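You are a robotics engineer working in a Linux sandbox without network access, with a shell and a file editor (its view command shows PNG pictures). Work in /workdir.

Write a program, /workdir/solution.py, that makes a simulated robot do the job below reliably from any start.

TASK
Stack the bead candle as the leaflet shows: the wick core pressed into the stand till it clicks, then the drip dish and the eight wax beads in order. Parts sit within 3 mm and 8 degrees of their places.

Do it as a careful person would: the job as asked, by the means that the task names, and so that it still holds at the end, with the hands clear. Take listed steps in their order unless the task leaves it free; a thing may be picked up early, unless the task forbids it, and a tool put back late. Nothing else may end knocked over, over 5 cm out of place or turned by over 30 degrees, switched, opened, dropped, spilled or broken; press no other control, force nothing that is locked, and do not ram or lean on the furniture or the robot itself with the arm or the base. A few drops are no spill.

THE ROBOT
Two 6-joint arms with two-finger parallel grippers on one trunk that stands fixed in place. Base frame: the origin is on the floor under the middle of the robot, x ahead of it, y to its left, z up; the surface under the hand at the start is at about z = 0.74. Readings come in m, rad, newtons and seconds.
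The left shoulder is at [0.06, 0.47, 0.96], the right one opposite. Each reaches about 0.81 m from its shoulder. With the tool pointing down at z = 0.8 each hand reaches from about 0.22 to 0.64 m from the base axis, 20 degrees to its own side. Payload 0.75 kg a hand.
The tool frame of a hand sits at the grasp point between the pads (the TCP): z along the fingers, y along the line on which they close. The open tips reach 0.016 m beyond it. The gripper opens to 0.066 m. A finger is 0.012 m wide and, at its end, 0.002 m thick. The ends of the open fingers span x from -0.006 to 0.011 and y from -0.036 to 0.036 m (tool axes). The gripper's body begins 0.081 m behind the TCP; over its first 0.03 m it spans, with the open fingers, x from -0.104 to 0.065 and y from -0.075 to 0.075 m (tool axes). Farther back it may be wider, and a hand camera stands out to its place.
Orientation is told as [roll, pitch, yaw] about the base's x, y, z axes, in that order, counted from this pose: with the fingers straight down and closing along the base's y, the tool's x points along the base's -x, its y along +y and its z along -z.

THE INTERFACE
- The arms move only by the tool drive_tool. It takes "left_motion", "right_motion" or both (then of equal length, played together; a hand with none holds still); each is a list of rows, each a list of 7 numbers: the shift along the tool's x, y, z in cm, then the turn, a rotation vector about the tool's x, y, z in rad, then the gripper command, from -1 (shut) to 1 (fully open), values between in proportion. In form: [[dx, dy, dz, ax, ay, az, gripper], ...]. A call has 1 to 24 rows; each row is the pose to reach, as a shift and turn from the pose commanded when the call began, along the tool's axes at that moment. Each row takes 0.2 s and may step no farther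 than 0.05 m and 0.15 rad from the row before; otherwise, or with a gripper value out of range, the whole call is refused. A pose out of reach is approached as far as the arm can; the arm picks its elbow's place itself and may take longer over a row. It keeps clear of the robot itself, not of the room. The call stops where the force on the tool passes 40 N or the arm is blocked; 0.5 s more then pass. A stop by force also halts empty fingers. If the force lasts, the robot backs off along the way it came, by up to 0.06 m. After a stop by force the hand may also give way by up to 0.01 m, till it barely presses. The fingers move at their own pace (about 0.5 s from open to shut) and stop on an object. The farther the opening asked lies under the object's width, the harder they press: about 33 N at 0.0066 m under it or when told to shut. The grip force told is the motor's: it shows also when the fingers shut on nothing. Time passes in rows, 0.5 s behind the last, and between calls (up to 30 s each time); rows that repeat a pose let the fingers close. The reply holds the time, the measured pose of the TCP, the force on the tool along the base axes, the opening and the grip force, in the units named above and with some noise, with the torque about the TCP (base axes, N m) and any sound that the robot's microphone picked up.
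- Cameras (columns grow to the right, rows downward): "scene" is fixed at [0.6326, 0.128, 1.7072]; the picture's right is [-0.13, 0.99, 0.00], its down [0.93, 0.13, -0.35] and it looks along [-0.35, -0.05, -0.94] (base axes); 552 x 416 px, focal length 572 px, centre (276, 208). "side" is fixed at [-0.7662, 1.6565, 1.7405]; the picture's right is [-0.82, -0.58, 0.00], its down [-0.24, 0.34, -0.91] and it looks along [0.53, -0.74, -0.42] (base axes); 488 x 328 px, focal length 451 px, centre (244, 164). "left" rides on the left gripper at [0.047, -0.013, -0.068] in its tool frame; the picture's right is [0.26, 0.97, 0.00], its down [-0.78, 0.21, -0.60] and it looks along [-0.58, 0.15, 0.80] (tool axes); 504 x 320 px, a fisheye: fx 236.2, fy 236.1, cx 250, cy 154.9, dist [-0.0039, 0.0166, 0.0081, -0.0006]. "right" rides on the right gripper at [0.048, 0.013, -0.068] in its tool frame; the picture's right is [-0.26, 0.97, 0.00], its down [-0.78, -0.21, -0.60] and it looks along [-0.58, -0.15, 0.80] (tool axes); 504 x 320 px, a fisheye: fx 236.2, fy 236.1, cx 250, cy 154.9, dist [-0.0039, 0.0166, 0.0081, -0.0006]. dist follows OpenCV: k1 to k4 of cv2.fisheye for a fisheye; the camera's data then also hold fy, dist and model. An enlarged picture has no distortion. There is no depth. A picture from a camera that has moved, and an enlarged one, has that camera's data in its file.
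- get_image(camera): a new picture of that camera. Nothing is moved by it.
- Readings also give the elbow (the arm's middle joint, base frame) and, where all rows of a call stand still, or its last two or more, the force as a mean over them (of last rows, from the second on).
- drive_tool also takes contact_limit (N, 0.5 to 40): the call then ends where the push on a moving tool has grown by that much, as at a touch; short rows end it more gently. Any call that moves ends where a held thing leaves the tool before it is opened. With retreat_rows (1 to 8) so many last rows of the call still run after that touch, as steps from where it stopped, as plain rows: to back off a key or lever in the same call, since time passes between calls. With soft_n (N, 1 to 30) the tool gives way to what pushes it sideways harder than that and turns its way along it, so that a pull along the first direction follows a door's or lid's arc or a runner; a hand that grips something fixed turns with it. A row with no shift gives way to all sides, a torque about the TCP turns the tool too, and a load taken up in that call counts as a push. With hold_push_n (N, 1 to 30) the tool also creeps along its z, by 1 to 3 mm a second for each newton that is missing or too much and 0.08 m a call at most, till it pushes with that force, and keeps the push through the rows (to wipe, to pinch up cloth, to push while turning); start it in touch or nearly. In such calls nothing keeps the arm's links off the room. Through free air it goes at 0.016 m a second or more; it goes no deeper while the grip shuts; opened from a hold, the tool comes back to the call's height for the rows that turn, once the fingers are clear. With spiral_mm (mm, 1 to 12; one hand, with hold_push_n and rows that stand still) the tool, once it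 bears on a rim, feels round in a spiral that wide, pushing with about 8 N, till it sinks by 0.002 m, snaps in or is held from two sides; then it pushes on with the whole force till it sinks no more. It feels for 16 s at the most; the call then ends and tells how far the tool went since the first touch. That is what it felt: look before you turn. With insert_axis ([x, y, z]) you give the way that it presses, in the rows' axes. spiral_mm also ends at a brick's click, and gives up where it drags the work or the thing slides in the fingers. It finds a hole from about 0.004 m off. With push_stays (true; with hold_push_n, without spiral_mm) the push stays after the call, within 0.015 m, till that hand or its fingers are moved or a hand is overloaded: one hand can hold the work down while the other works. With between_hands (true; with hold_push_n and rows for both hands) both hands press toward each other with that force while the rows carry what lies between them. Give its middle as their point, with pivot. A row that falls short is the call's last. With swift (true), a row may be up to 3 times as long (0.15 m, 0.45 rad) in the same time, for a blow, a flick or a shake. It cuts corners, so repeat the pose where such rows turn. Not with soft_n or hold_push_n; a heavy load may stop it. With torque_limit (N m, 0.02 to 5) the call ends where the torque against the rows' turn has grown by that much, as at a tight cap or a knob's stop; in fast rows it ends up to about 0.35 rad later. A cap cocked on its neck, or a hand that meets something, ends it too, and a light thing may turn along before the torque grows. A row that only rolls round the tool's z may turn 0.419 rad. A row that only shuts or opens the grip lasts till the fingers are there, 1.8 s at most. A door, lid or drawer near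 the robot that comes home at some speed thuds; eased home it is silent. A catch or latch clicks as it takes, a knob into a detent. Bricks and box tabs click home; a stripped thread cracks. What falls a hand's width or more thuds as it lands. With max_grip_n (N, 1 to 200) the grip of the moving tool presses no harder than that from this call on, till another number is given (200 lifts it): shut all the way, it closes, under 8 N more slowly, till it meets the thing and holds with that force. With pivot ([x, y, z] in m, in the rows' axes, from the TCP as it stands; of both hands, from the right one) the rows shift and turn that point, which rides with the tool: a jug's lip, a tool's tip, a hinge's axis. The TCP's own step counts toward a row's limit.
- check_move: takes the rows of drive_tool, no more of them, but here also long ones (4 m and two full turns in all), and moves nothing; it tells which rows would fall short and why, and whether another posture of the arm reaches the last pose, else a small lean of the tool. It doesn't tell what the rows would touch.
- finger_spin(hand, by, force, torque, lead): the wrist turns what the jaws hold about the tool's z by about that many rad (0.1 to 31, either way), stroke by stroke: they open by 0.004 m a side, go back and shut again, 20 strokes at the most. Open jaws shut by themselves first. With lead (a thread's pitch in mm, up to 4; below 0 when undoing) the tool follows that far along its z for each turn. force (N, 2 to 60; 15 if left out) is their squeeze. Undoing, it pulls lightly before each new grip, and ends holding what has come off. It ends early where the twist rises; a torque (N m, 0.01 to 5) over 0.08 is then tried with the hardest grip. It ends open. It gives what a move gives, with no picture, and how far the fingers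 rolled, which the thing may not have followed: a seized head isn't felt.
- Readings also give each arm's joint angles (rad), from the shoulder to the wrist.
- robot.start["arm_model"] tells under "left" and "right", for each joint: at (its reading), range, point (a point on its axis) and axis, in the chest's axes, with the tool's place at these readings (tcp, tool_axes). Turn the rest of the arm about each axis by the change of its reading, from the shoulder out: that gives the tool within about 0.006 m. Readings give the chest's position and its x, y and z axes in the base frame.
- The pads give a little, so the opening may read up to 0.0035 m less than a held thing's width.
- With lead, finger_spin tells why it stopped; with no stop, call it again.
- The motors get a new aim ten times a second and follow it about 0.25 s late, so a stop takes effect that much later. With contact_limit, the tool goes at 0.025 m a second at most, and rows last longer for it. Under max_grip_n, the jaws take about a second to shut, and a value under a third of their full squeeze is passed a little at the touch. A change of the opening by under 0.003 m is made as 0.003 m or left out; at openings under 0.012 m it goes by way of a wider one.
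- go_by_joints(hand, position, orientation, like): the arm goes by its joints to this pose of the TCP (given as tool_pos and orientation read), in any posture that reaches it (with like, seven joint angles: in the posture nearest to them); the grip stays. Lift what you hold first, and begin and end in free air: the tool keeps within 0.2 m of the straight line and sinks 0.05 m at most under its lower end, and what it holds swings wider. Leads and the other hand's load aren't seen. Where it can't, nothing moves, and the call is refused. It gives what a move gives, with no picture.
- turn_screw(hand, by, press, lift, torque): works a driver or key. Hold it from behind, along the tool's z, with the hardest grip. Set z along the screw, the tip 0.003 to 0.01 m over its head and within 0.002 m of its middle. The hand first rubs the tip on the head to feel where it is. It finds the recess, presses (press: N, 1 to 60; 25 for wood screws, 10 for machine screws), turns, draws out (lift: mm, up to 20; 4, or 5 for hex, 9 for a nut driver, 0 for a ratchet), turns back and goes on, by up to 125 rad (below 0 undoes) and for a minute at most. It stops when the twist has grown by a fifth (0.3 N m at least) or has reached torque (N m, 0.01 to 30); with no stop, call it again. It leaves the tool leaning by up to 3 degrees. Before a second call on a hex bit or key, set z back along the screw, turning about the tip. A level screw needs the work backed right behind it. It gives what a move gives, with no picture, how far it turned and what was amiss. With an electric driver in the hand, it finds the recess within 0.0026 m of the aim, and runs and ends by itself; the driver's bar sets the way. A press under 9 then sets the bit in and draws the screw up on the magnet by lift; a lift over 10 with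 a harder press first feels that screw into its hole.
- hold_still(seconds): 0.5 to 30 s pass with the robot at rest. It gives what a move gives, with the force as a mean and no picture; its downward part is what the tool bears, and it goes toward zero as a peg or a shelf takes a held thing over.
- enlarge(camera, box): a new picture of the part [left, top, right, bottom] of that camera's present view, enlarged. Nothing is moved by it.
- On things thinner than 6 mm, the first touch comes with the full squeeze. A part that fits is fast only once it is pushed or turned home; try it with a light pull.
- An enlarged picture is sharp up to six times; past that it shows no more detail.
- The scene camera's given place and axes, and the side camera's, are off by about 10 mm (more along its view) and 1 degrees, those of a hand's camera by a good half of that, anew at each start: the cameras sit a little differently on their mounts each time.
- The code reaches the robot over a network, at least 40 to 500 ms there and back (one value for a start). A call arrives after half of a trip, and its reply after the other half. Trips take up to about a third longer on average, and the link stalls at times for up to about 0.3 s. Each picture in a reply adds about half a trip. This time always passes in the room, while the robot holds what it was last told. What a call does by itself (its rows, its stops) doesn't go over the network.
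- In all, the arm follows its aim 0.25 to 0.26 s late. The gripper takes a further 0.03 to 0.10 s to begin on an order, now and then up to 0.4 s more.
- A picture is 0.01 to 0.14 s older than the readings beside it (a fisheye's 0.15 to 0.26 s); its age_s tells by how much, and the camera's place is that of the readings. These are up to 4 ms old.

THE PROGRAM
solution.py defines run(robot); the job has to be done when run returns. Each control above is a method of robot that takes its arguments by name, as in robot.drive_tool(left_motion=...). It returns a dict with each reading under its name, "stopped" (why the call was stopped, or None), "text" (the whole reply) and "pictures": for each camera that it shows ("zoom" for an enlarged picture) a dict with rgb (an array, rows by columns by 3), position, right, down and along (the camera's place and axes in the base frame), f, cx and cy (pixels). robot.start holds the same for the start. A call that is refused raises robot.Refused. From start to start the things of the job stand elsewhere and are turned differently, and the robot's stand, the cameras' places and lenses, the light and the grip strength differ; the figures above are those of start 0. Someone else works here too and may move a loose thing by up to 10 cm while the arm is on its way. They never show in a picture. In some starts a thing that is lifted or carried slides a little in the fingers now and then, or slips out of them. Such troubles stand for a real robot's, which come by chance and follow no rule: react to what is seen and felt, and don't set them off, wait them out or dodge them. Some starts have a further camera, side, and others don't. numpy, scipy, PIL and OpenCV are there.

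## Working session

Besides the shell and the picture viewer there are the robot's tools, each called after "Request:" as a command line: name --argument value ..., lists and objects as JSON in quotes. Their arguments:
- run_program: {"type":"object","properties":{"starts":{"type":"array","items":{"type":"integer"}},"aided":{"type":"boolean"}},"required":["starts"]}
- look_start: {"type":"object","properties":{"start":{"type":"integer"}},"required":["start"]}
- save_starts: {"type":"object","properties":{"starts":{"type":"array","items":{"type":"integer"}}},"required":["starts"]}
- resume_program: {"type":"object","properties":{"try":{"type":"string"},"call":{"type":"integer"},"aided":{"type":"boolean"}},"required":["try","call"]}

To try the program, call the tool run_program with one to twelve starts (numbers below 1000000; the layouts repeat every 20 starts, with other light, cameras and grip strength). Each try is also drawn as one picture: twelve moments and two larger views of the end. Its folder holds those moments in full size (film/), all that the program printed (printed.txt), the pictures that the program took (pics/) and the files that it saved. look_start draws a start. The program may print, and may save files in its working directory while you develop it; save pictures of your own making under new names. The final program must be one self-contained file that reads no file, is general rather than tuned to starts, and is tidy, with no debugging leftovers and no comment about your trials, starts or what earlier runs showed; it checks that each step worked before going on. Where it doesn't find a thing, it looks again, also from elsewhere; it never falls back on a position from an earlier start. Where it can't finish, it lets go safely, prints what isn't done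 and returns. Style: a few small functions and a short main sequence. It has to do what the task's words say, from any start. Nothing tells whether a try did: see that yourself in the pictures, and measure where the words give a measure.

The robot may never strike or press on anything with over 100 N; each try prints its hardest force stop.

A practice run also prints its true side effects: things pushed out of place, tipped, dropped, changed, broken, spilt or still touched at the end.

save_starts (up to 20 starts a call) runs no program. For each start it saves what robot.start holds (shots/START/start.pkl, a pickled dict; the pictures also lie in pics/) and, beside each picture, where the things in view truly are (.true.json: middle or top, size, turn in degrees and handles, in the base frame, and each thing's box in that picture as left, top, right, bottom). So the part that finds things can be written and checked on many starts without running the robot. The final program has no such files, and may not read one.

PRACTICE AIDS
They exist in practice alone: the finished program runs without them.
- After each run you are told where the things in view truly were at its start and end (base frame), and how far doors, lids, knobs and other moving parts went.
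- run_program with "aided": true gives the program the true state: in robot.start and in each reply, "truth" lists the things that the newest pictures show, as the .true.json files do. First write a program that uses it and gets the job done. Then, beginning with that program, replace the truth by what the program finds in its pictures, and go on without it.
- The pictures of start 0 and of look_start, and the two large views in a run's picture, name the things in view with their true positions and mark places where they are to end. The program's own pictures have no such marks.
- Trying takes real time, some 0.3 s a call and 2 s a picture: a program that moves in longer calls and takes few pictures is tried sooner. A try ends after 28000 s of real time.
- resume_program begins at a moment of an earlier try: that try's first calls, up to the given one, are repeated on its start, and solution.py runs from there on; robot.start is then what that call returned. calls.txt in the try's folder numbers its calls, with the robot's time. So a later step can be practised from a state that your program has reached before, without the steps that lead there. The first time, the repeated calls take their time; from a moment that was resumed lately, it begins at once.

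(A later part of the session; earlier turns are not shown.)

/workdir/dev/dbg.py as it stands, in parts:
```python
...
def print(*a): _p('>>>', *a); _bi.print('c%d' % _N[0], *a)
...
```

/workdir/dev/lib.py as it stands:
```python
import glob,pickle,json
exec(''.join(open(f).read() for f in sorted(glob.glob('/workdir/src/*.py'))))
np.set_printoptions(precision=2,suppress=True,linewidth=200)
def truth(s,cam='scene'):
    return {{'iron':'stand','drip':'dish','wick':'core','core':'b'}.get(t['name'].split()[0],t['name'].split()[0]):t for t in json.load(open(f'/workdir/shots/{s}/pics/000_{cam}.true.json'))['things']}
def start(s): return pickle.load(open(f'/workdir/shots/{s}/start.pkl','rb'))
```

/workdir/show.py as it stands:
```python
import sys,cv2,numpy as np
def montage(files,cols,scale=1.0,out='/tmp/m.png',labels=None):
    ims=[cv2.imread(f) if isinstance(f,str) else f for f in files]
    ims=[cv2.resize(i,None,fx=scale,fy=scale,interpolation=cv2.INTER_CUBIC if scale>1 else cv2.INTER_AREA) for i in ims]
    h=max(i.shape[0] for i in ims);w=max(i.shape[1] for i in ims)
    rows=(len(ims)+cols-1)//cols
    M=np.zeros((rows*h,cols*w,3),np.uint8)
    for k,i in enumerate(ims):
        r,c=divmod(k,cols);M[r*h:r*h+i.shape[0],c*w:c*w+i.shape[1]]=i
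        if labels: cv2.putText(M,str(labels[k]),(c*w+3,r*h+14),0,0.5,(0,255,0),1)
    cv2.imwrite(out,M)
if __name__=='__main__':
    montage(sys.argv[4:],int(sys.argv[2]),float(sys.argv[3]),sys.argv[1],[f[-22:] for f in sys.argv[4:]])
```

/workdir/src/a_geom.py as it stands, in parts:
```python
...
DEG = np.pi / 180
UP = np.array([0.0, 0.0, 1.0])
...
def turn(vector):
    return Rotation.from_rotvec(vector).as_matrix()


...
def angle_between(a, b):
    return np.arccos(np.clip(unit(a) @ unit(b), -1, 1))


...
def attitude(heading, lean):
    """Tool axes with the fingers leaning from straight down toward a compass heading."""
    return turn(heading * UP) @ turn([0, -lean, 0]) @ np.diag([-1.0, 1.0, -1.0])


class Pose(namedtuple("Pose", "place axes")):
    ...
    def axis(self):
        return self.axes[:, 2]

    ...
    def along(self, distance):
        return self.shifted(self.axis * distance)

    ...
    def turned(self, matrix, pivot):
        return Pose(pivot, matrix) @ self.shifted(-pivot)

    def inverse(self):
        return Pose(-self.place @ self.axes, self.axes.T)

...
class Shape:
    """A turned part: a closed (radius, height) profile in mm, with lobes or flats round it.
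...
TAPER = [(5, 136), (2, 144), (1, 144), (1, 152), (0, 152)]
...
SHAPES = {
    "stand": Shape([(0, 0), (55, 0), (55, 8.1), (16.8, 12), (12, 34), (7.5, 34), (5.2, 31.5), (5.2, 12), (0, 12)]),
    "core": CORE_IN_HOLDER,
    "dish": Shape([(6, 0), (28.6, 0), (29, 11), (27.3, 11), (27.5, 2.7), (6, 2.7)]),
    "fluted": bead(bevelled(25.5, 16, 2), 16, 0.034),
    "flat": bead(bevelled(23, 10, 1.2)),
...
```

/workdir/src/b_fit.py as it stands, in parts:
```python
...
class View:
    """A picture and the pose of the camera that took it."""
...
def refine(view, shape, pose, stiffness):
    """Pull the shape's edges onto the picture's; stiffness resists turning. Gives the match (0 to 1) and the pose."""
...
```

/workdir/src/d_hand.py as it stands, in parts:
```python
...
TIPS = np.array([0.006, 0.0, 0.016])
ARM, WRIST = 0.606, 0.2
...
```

```bash
cd /workdir && cat > dev/t6.py <<'E'
import sys,re;sys.path[:0]=['dev','.']
from lib import *
from scipy.optimize import least_squares
def obs(run):
    L=pickle.load(open(f'runs/{run}/log.pkl','rb'));hand=None;skew={'l':np.eye(3),'r':np.eye(3)};mount={};O={'l':[],'r':[]};q={}
    for l in open(f'runs/{run}/trace.txt'):
        m=re.match(r'\s+c\d+ ([lr]) .* q \[(.*?)\]',l)
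        if m: hand=m[1];q=np.array(m[2].split(),float)*DEG
        m=re.match(r'\s+skew \[(.*)\]',l)
        if m: skew[hand]=turn(np.array(m[1].split(),float)*DEG)
        m=re.match(r'\s+#(\d+)',l)
        if m:
            e=L[int(m[1])];cam=Pose(*e['cam']);p=Pose(*e['pose'])
            if cam.place[2]>1.3 or e['m']<.45:continue
            if e['name']=='Fingers':mount[hand]=p.inverse()@cam;continue
            H=cam@mount[hand].inverse();tool=H@Pose(-TIPS@skew[hand],skew[hand].T)
            n='core' if e['name'].startswith('CORE') else e['name'];t=e['truth'][n]
            if n=='core' and t['tilt']>0:continue
            sh=globals().get(e['name']) or SHAPES[n]
            tc=np.array(t['centre'])+UP*(sh.middle[2]-sh.height/2)*(n=='core')
            O[hand].append((tool,q,H.inverse()@p.along(sh.middle[2] if n=='core' else sh.height/2),tc,t['tilt'],e['name'],int(m[1])))
    return O
def true(tool,q,th,sh):
    w=tool.along(-.2).place;a=w-sh;b=np.arctan2(a[1],a[0]);F=attitude(b,angle_between(a,-UP)-np.arccos(min(np.linalg.norm(a)/ARM,1)))
    n=F[:,1];el=w-.3*F[:,2];p=tool@Pose(TIPS,np.eye(3))
    for ax,pt,t in reversed(list(zip([UP,n,n,F[:,2],None,tool.axis],[sh,sh,el,w,w,w],th))):
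        if ax is None:
            ax=turn(F[:,2]*q[0]*SG)@n
        p=p.turned(turn(ax*t),pt)
    return p
for run in sys.argv[1:]:
  for h,O in obs(run).items():
    sh=np.array([.06,.47 if h=='l' else -.47,.96]);SG=-1 if h=='l' else 1
    def res(th):
        R=[]
        for tool,q,S,c,tilt,n,i in O:
            P=true(tool,q,th[:6],sh)@Pose(th[6:9],np.eye(3))@S;R.append(np.r_[(P.place-c)*1000,P.axis[:2]/DEG*(tilt==0)*(n[:4].lower()!='core')])
        return np.array(R)
    r=least_squares(lambda t:np.r_[res(t).ravel(),t[:6]/DEG/4,t[6:]*1000],np.zeros(9),loss='soft_l1',f_scale=2,x_scale=.01)
    print(run,h,len(O),'th',r.x[:6]/DEG,r.x[6:]*1000,'std0',res(np.zeros(9)).std(0),'std',res(r.x).std(0))
    if run.endswith('0'):
        for o,x in zip(O,res(r.x)):print('   ',o[6],o[5],np.round(o[1]/DEG),np.round(x,1))
E
python3 dev/t6.py 008_start0 008_start1 | sed 's/  */ /g'
```

```text
008_start0 l 26 th [ 1.52 -0.89 0.71 -5.95 -1.68 -1.37] [ 0.45 2.24 -0.65] std0 [ 5.02 14.28 3.5 1.12 2.81] std [1.08 1.02 1.2 0.25 0.37]
 20 stand [ 0. 76. 0.] [ 2. 1.8 2.4 -0.3 -0.5]
 39 fluted [-6. 75. 6.] [ 0.2 0.8 -0.1 -0.5 -0.5]
 40 fluted [ -0. 7. -12.] [-0.4 -1.8 0.6 -0.1 -0. ]
 41 fluted [ 1. -2. -13.] [ 1.6 1. 1.1 -0.3 -0.3]
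 42 fluted [ 3. -3. -15.] [ 0.9 0.4 1.5 -0.3 -0.5]
 43 fluted [ 0. 41. -11.] [-0.4 -1.3 -1.4 0. 0. ]
 44 fluted [ 0. 45. -15.] [ 0.7 -0.7 -1.4 0. 0. ]
 45 CORE_TIP [ 0. 45. -15.] [ 1.5 -0.5 -1.2 -0. 0. ]
 46 CORE_TIP [ -0. 39. -15.] [ 0.9 -0.2 -0.7 -0. 0. ]
 47 CORE_TIP [ -0. 39. -16.] [ 0.7 -0.1 -0.6 -0. 0. ]
 48 fluted [ -0. 22. -16.] [ 0.9 0.2 0.1 0.2 -0.6]
 51 flat [-6. 78. 8.] [-1.8 -0.7 0.2 -0.8 -0.6]
 52 flat [-6. 1. -6.] [-0.2 -0.1 2.5 -0.4 0.2]
 53 flat [ -2. -10. -10.] [-0.7 -1.8 2.2 -0.5 -0.4]
 55 flat [ -0. -12. -11.] [-0.9 -2.5 2.5 -0.2 -0.3]
 57 flat [ -1. 42. -11.] [-2. -3.2 -2. 0. 0. ]
 59 flat [ -0. 46. -18.] [ 0.5 -1. -0.7 -0. 0. ]
 61 CORE_TIP [ -0. 46. -18.] [ 0.8 -0.6 0.1 -0. 0. ]
 62 CORE_TIP [ -0. 40. -19.] [ 0.4 -0.3 -0.4 -0. 0. ]
 63 CORE_TIP [ -0. 40. -19.] [ 0.3 -0.4 -0.2 -0. 0. ]
 64 CORE_TIP [ -0. 40. -20.] [ 0.7 -0.4 -0.3 -0. 0. ]
 65 flat [ -0. 23. -20.] [ 0.6 0.1 0.2 0. -0.3]
 83 six-sided [-6. 78. 9.] [-1.4 -0.5 0.6 -0.4 -0.8]
 90 six-sided [-6. 79. 9.] [-1.1 -0.4 0.1 -0.5 -0.9]
 97 six-sided [-6. 79. 8.] [-1.3 -0.4 0.3 -0.6 -1. ]
 104 six-sided [-6. 79. 8.] [-1.4 -0.2 0.2 -0.4 -1.1]
008_start0 r 28 th [ 0.52 0.54 -0.39 -2.23 0.26 2.58] [-3.3 1.84 -0.21] std0 [5.15 4.98 2.16 0.66 0.54] std [0.86 0.44 1.86 0.21 0.14]
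 4 core [ 0. 73. 0.] [ 1.8 0.8 -4.2 -0. -0. ]
 5 core [ -1. -13. 0.] [ 2.9 0.6 -2.6 -0. -0. ]
 6 core [ 0. -24. -2.] [ 1.9 0.6 -2.3 -0. -0. ]
 7 core [ 1. -24. -2.] [ 1. 0.6 -2.2 -0. -0. ]
 9 stand [-5. -1. 2.] [ 0.3 0.1 3.7 -0.4 -0.4]
 11 stand [ 0. 10. -1.] [-0.4 -0.4 2.9 -0.5 -0.2]
 13 stand [-1. 14. -0.] [-0.4 -0.3 3.1 -0.4 -0.1]
 15 stand [-1. 14. -0.] [-0.4 -0.3 3. -0.3 -0.1]
 17 stand [-0. 9. -0.] [-0.5 -0.4 3.1 -0.3 -0.2]
 21 stand [ 0. 94. -0.] [ 0.3 0.3 1.5 -0.1 -0.1]
 24 dish [ 2. 74. -2.] [-0.2 -0.5 0.8 -0.3 -0.2]
 25 dish [-1. 13. 4.] [-0.6 -0.6 0.2 -0.3 -0.2]
 26 dish [-1. 7. 5.] [-0.7 -0.6 0.3 -0.2 0.1]
 28 dish [0. 6. 4.] [-1. -0.6 0.2 -0.2 0.1]
 30 dish [ 0. 42. 3.] [-0.3 0.2 0.5 0. 0. ]
 32 dish [-0. 67. 7.] [-0.6 0. -1.1 0. 0. ]
 34 CORE_TIP [-0. 67. 7.] [-0. -0.2 -1.4 0. -0. ]
 35 CORE_TIP [ 0. 63. 7.] [-0. -0.4 -1.2 -0. -0. ]
 36 dish [ 0. 42. 6.] [-0.3 -0.4 0.1 -0.1 0. ]
 68 round [ 2. 72. -3.] [ 0.2 0.4 -0.2 0.3 0.3]
 69 round [ -1. -12. 3.] [-0. -0.1 0.2 -0. 0.1]
 70 round [ -1. -18. 3.] [ 0. -0.1 0. -0.4 -0.1]
 71 round [ -0. -20. 3.] [ 0. 0.1 -0.1 -0.7 -0.4]
 73 round [ 1. 27. 1.] [ 0.3 -0.6 -0.1 -0. 0. ]
 75 round [ 0. 52. 9.] [ 0.4 -0.5 -1. 0. 0. ]
 77 CORE_TIP [ 0. 52. 9.] [-0.6 -0.4 -1.2 -0. -0. ]
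 78 CORE_TIP [ 0. 46. 10.] [-0.4 -0.4 -1.2 -0. -0. ]
 79 round [-0. 28. 10.] [-0.1 -0.8 -0.6 -0.3 -0.1]
008_start1 l 84 th [ 0.78 -0.36 0.17 -2.65 -0.18 2.35] [-1.73 0.7 0.24] std0 [3.84 5.64 2.11 0.64 0.91] std [0.81 0.72 0.91 0.18 0.23]
008_start1 r 12 th [ 0.13 0.1 -0.04 -0.06 -0.17 0.86] [-2.18 0.29 -1.16] std0 [1.57 0.65 1.99 0.2 0.15] std [0.57 0.34 1.78 0.05 0.07]
```

```bash
cd /workdir && python3 - <<'E'
import sys;sys.path[:0]=['dev','.']
from lib import *
from show import montage
L=pickle.load(open('runs/008_start0/log.pkl','rb'));ims=[]
for draw in (0,1):
  for i in (16,17,83):
    e=L[i];im=cv2.imdecode(e['jpg'],1)[:,:,::-1].copy();im=np.uint8((im/255)**.55*255);im=cv2.resize(im,None,fx=1.2,fy=1.2)
    if draw:
        for u in e['px']:cv2.circle(im,tuple(int(x) for x in np.round(u*8*1.2)),7,(0,255,0),-1,cv2.LINE_AA,3)
    ims.append(im)
montage(ims,3)
E
grep -n "CORE_FOOT\|fit stand" runs/008_start1/trace.txt | head -12 | sed 's/  */ /g'
```

```text
4: #0 c6 fit stand 0.78 at [514.9 96.4 740.2] d [-1. -1.4 0.2] ax [0.2 0.8] | err [20. -8.3 0.2] tilt 0
42: #8 c48 fit CORE_FOOT 0.67 at [ 478.8 -212.8 912.1] d [-0.7 -1.2 1.1] ax [2.3 1.6] | err [-1.1 -1.7 -3. ] tilt 3
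45: #9 c52 fit stand 0.47 at [492.6 100.6 737.7] d [ 4.8 -2.6 -2.3] ax [1.1 1.2] | err [-2.1 -4.1 -2.3] tilt 0
54: #10 c60 fit CORE_FOOT 0.57 at [494.7 101.9 778.5] d [ 0.1 -0.1 0.2] ax [0.2 0.4] | err [-1. -2.6 -3.5] tilt 2
55: #11 c62 fit stand 0.63 at [494.7 102.3 740.7] d [ 0. -0.5 0.4] ax [0. 0.] | err [-0.3 -2.7 0.7] tilt 0
94: #12 c100 fit stand 0.72 at [515. 96.7 740.2] d [-1. -1.1 0.2] ax [0. 0.7] | err [20. -8.1 0.2] tilt 0
99: #14 c107 fit stand 0.62 at [502.1 119.2 740.9] d [ 3.8 -3.3 0.9] ax [-1.8 -2.6] | err [ 6.6 13.4 0.9] tilt 0
106: #15 c115 fit stand 0.59 at [492.2 102.7 741.7] d [4.3 4.7 1.7] ax [0.4 0. ] | err [-2.7 -2.3 1.7] tilt 0
111: #16 c119 fit stand 0.73 at [515. 96.7 740.2] d [-1. -1.1 0.2] ax [0. 0.7] | err [20. -8.1 0.2] tilt 0
205: #31 c210 fit stand 0.16 at [200.7 160.4 726. ] d [-33.3 4.1 -14. ] ax [ 0.2 -1.1] | err [-294.2 55. -14. ] tilt 0
206: #32 c211 fit stand 0.19 at [244.6 -67.8 745.9] d [ -3.6 -13.8 5.9] ax [-1.2 0.1] | err [-250.7 -172.8 5.9] tilt 0
207: #33 c212 fit stand 0.55 at [514.7 96.6 738.1] d [-0.9 -1.2 -1.9] ax [2.5 1.2] | err [20.4 -8.1 -1.9] tilt 0
```

View /tmp/m.png

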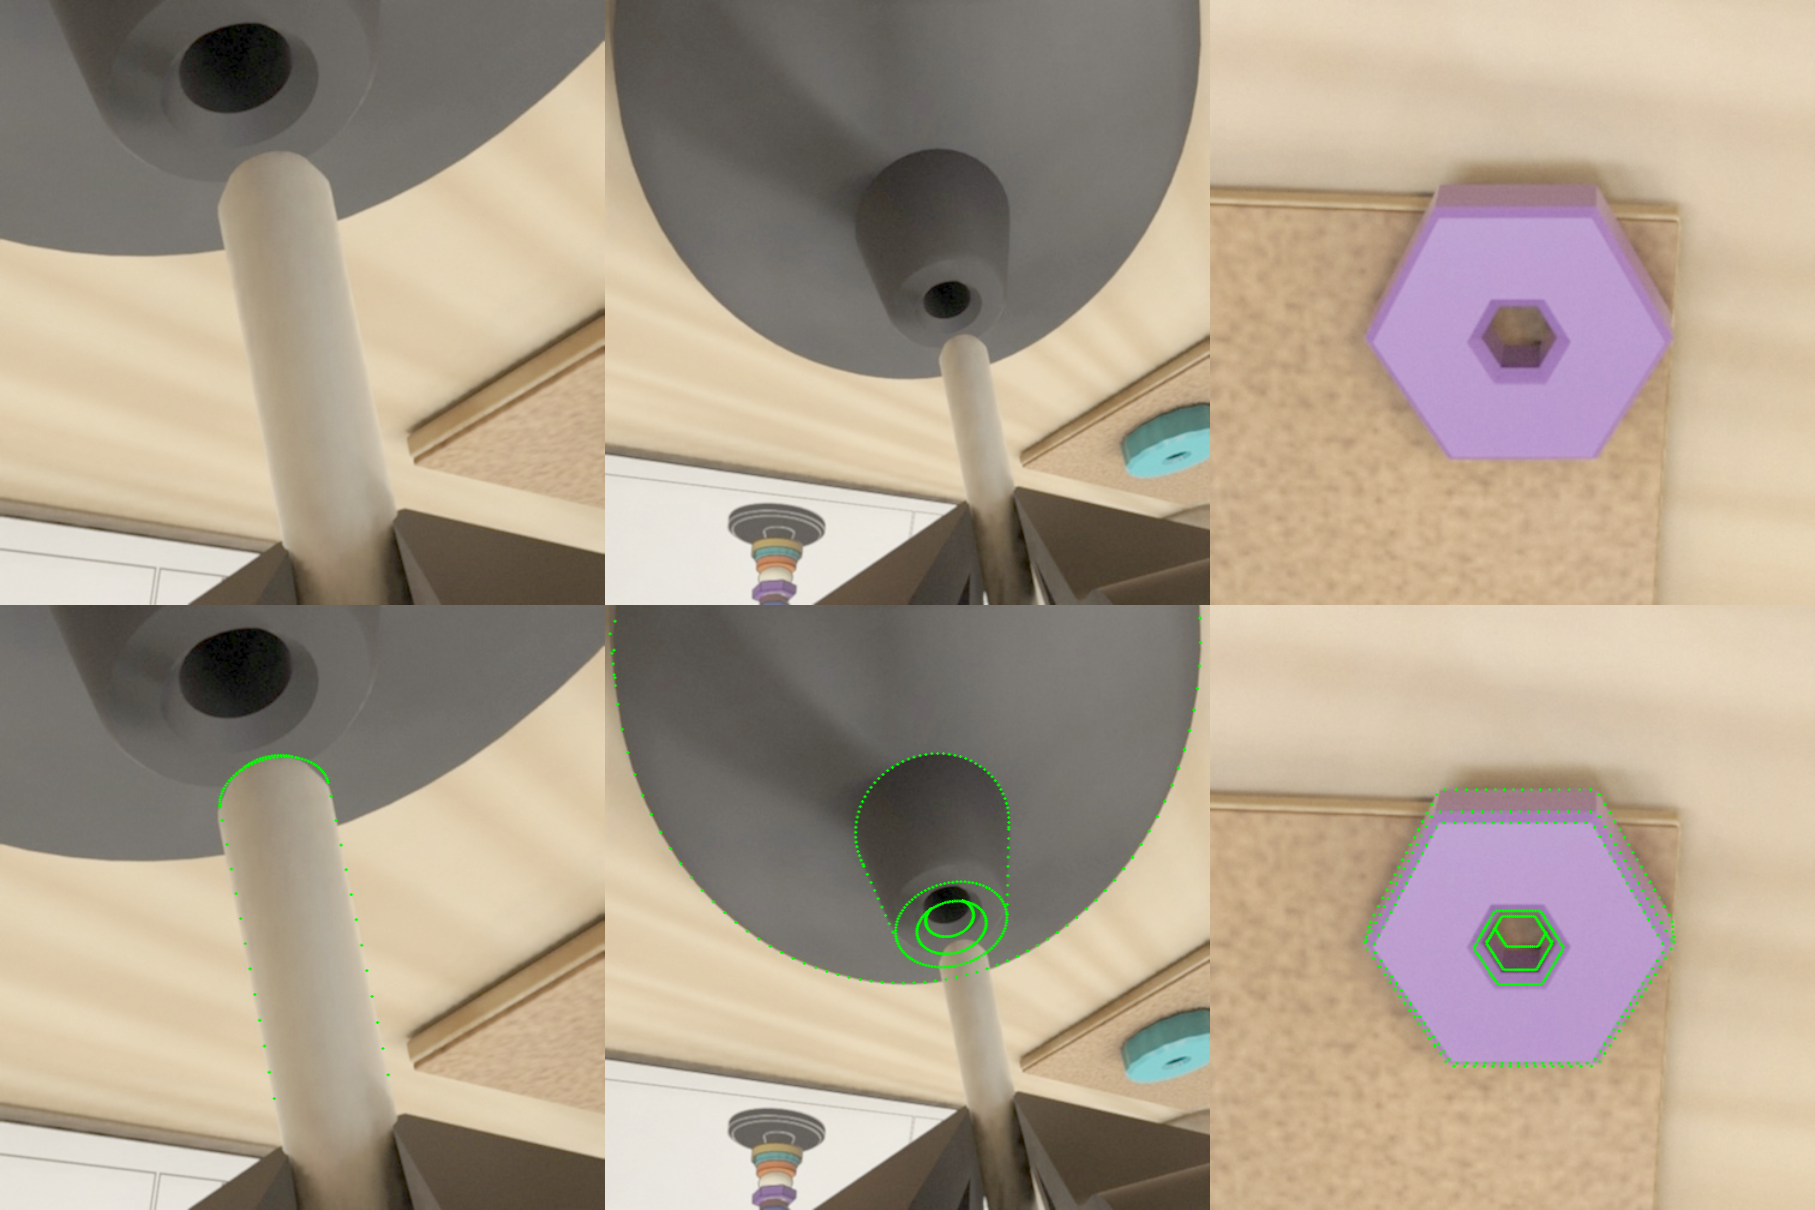

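```bash
cd /workdir && cat > dev/t7.py <<'E'
import sys,re;sys.path[:0]=['dev','.']
from lib import *
cv2.setNumThreads(1)
def views(name,n,runs=('008_start0','008_start1'),lo=.36):
    o=[]
    for r in runs:
        last=None
        for e in pickle.load(open(f'runs/{r}/log.pkl','rb')):
            if e['name']==name and e['m']>lo and e['cam'][0][2]<1.3 and len(e['guesses'])==1 and (last is None or np.linalg.norm(last-e['cam'][0])>.01):
                last=e['cam'][0];o.append((View(dict(rgb=cv2.imdecode(e['jpg'],1),f=e['f'],cx=e['c'][0],cy=e['c'][1]),Pose(*e['cam'])),Pose(*e['pose']),e['stiff']))
    return [o[int(i)] for i in np.unique(np.linspace(0,len(o)-1,n).astype(int))]
def opt(name,make,x,steps=(1,.5,.25,.12),n=8):
    V=views(name,n);x=np.array(x,float)
    def sc(x):
        s=make(*x);r=[refine(v,s,refine(v,s,p,st)[1],st) if name=='stand' else refine(v,s,p,st) for v,p,st in V];return np.mean([m for m,_ in r]),r
    best,r=sc(x);print(name,len(V),'start',best,flush=True)
    for st in steps:
        V=[(v,p,s) for (v,_,s),(_,p) in zip(V,r)]
        for i in range(len(x)):
            for d in (st,-st):
                while True:
                    y=x.copy();y[i]+=d;b,rr=sc(y)
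                    if b<=best+1e-4:break
                    best,x,r=b,y,rr
    print(name,x,best,np.array([m for m,_ in r]),flush=True)
if sys.argv[1]=='a':
    for x0 in ([11,16.8,15,12,8,5.2,31],[12,17,16,12,8,5.2,31]):
        opt('stand',lambda a,b,c,d,e,f,g:Shape([(0,0),(55,0),(55,a),(b,c),(d,34),(e,34),(f,g),(f,16),(0,16)]),x0)
    opt('CORE_FOOT',lambda a,b:Shape([(0,0),(a,0),(5,b),*TAPER],span=(0,30)),[3.5,2.5])
    opt('CORE_TIP',lambda a,b,c,d:Shape([(0,0),(5,0),(5,a),(b,c),(d,c),(d,152),(0,152)],span=(110,152)),[136,2,144,1],steps=(.4,.2,.1))
    opt('core',lambda a,b,c,d:Shape([(0,0),(a,0),(a,22),(b,22),(c,d),(c,5),(5,5),*TAPER],span=(0,70)),[12,9,6.5,19.5],steps=(.5,.25))
else:
    opt('six-sided',lambda a,b,c,d,e:Shape([(a,c),(b,0),(26-d,0),(26,e),(26,14-e),(26-d,14),(b,14),(a,14-c)],6),[6.35,8.66,2,1.7,1.5],steps=(.5,.25,.12))
    for n,R,H,bv,lo,dp in (('fluted',25.5,16,2,16,3.4),('flat',23,10,1.2,0,0),('drum',17,14,2.5,0,0),('flower',22,10,1,8,7.7),('small',14,12,2,0,0)):
        opt(n,lambda a,b,c,d,e,k:Shape([(a,c),(b,0),(R-d,0),(R,e),(R,H-e),(R-d,H),(b,H),(a,H-c)],lo,k/100),[5.5,7.5,2,bv,bv,dp],steps=(.4,.15),n=6)
E
(OMP_NUM_THREADS=1 timeout 550 python3 dev/t7.py a > /tmp/a.txt 2>&1 &  OMP_NUM_THREADS=1 timeout 550 python3 dev/t7.py b >/tmp/b.txt 2>&1; wait); cat /tmp/a.txt /tmp/b.txt
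```

```text
stand 8 start 0.6021168111915172
stand [11.12 16.92 15.37 12.13  4.88  4.33 29.75] 0.6325270255928388 [0.61 0.62 0.61 0.64 0.63 0.63 0.63 0.68]
stand 8 start 0.5847443151491538
stand [11.   17.   15.5  12.25  5.    4.45 30.13] 0.6305966131078695 [0.6  0.63 0.61 0.64 0.61 0.63 0.63 0.69]
CORE_FOOT 4 start 0.5186178894164168
CORE_FOOT [4.   1.75] 0.610177826217114 [0.59 0.54 0.69 0.62]
CORE_TIP 8 start 0.5114808693160684
CORE_TIP [136.8   2.  144.    1. ] 0.5369685405727155 [0.55 0.55 0.54 0.5  0.51 0.56 0.57 0.52]
core 8 start 0.5152125709334875
core [12.25  3.5   6.5  19.5 ] 0.6178110300292302 [0.57 0.58 0.64 0.64 0.58 0.58 0.69 0.67]
six-sided 8 start 0.637115841201074
six-sided [6.22 8.66 2.   1.45 1.62] 0.6594573974126385 [0.64 0.64 0.64 0.64 0.7  0.7  0.71 0.61]
fluted 6 start 0.6393105133299791
fluted [5.35 7.5  1.85 2.   2.   3.4 ] 0.6425788889783602 [0.64 0.67 0.64 0.71 0.7  0.5 ]
flat 6 start 0.5392633977538939
flat [5.1  7.35 2.4  1.5  0.8  0.  ] 0.6203127136742107 [0.68 0.62 0.55 0.69 0.62 0.57]
drum 6 start 0.6088790085956254
drum [5.5 7.5 2.  2.5 2.5 0.4] 0.6102882762622812 [0.67 0.6  0.59 0.63 0.63 0.55]
flower 6 start 0.637642080532085
flower [5.35 7.5  2.   1.   1.   7.7 ] 0.6381629669649947 [0.68 0.69 0.63 0.66 0.64 0.54]
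small 6 start 0.5752957726682842
small [5.25 7.5  2.   2.   2.   0.  ] 0.6322397489181243 [0.71 0.64 0.63 0.6  0.65 0.56]
```

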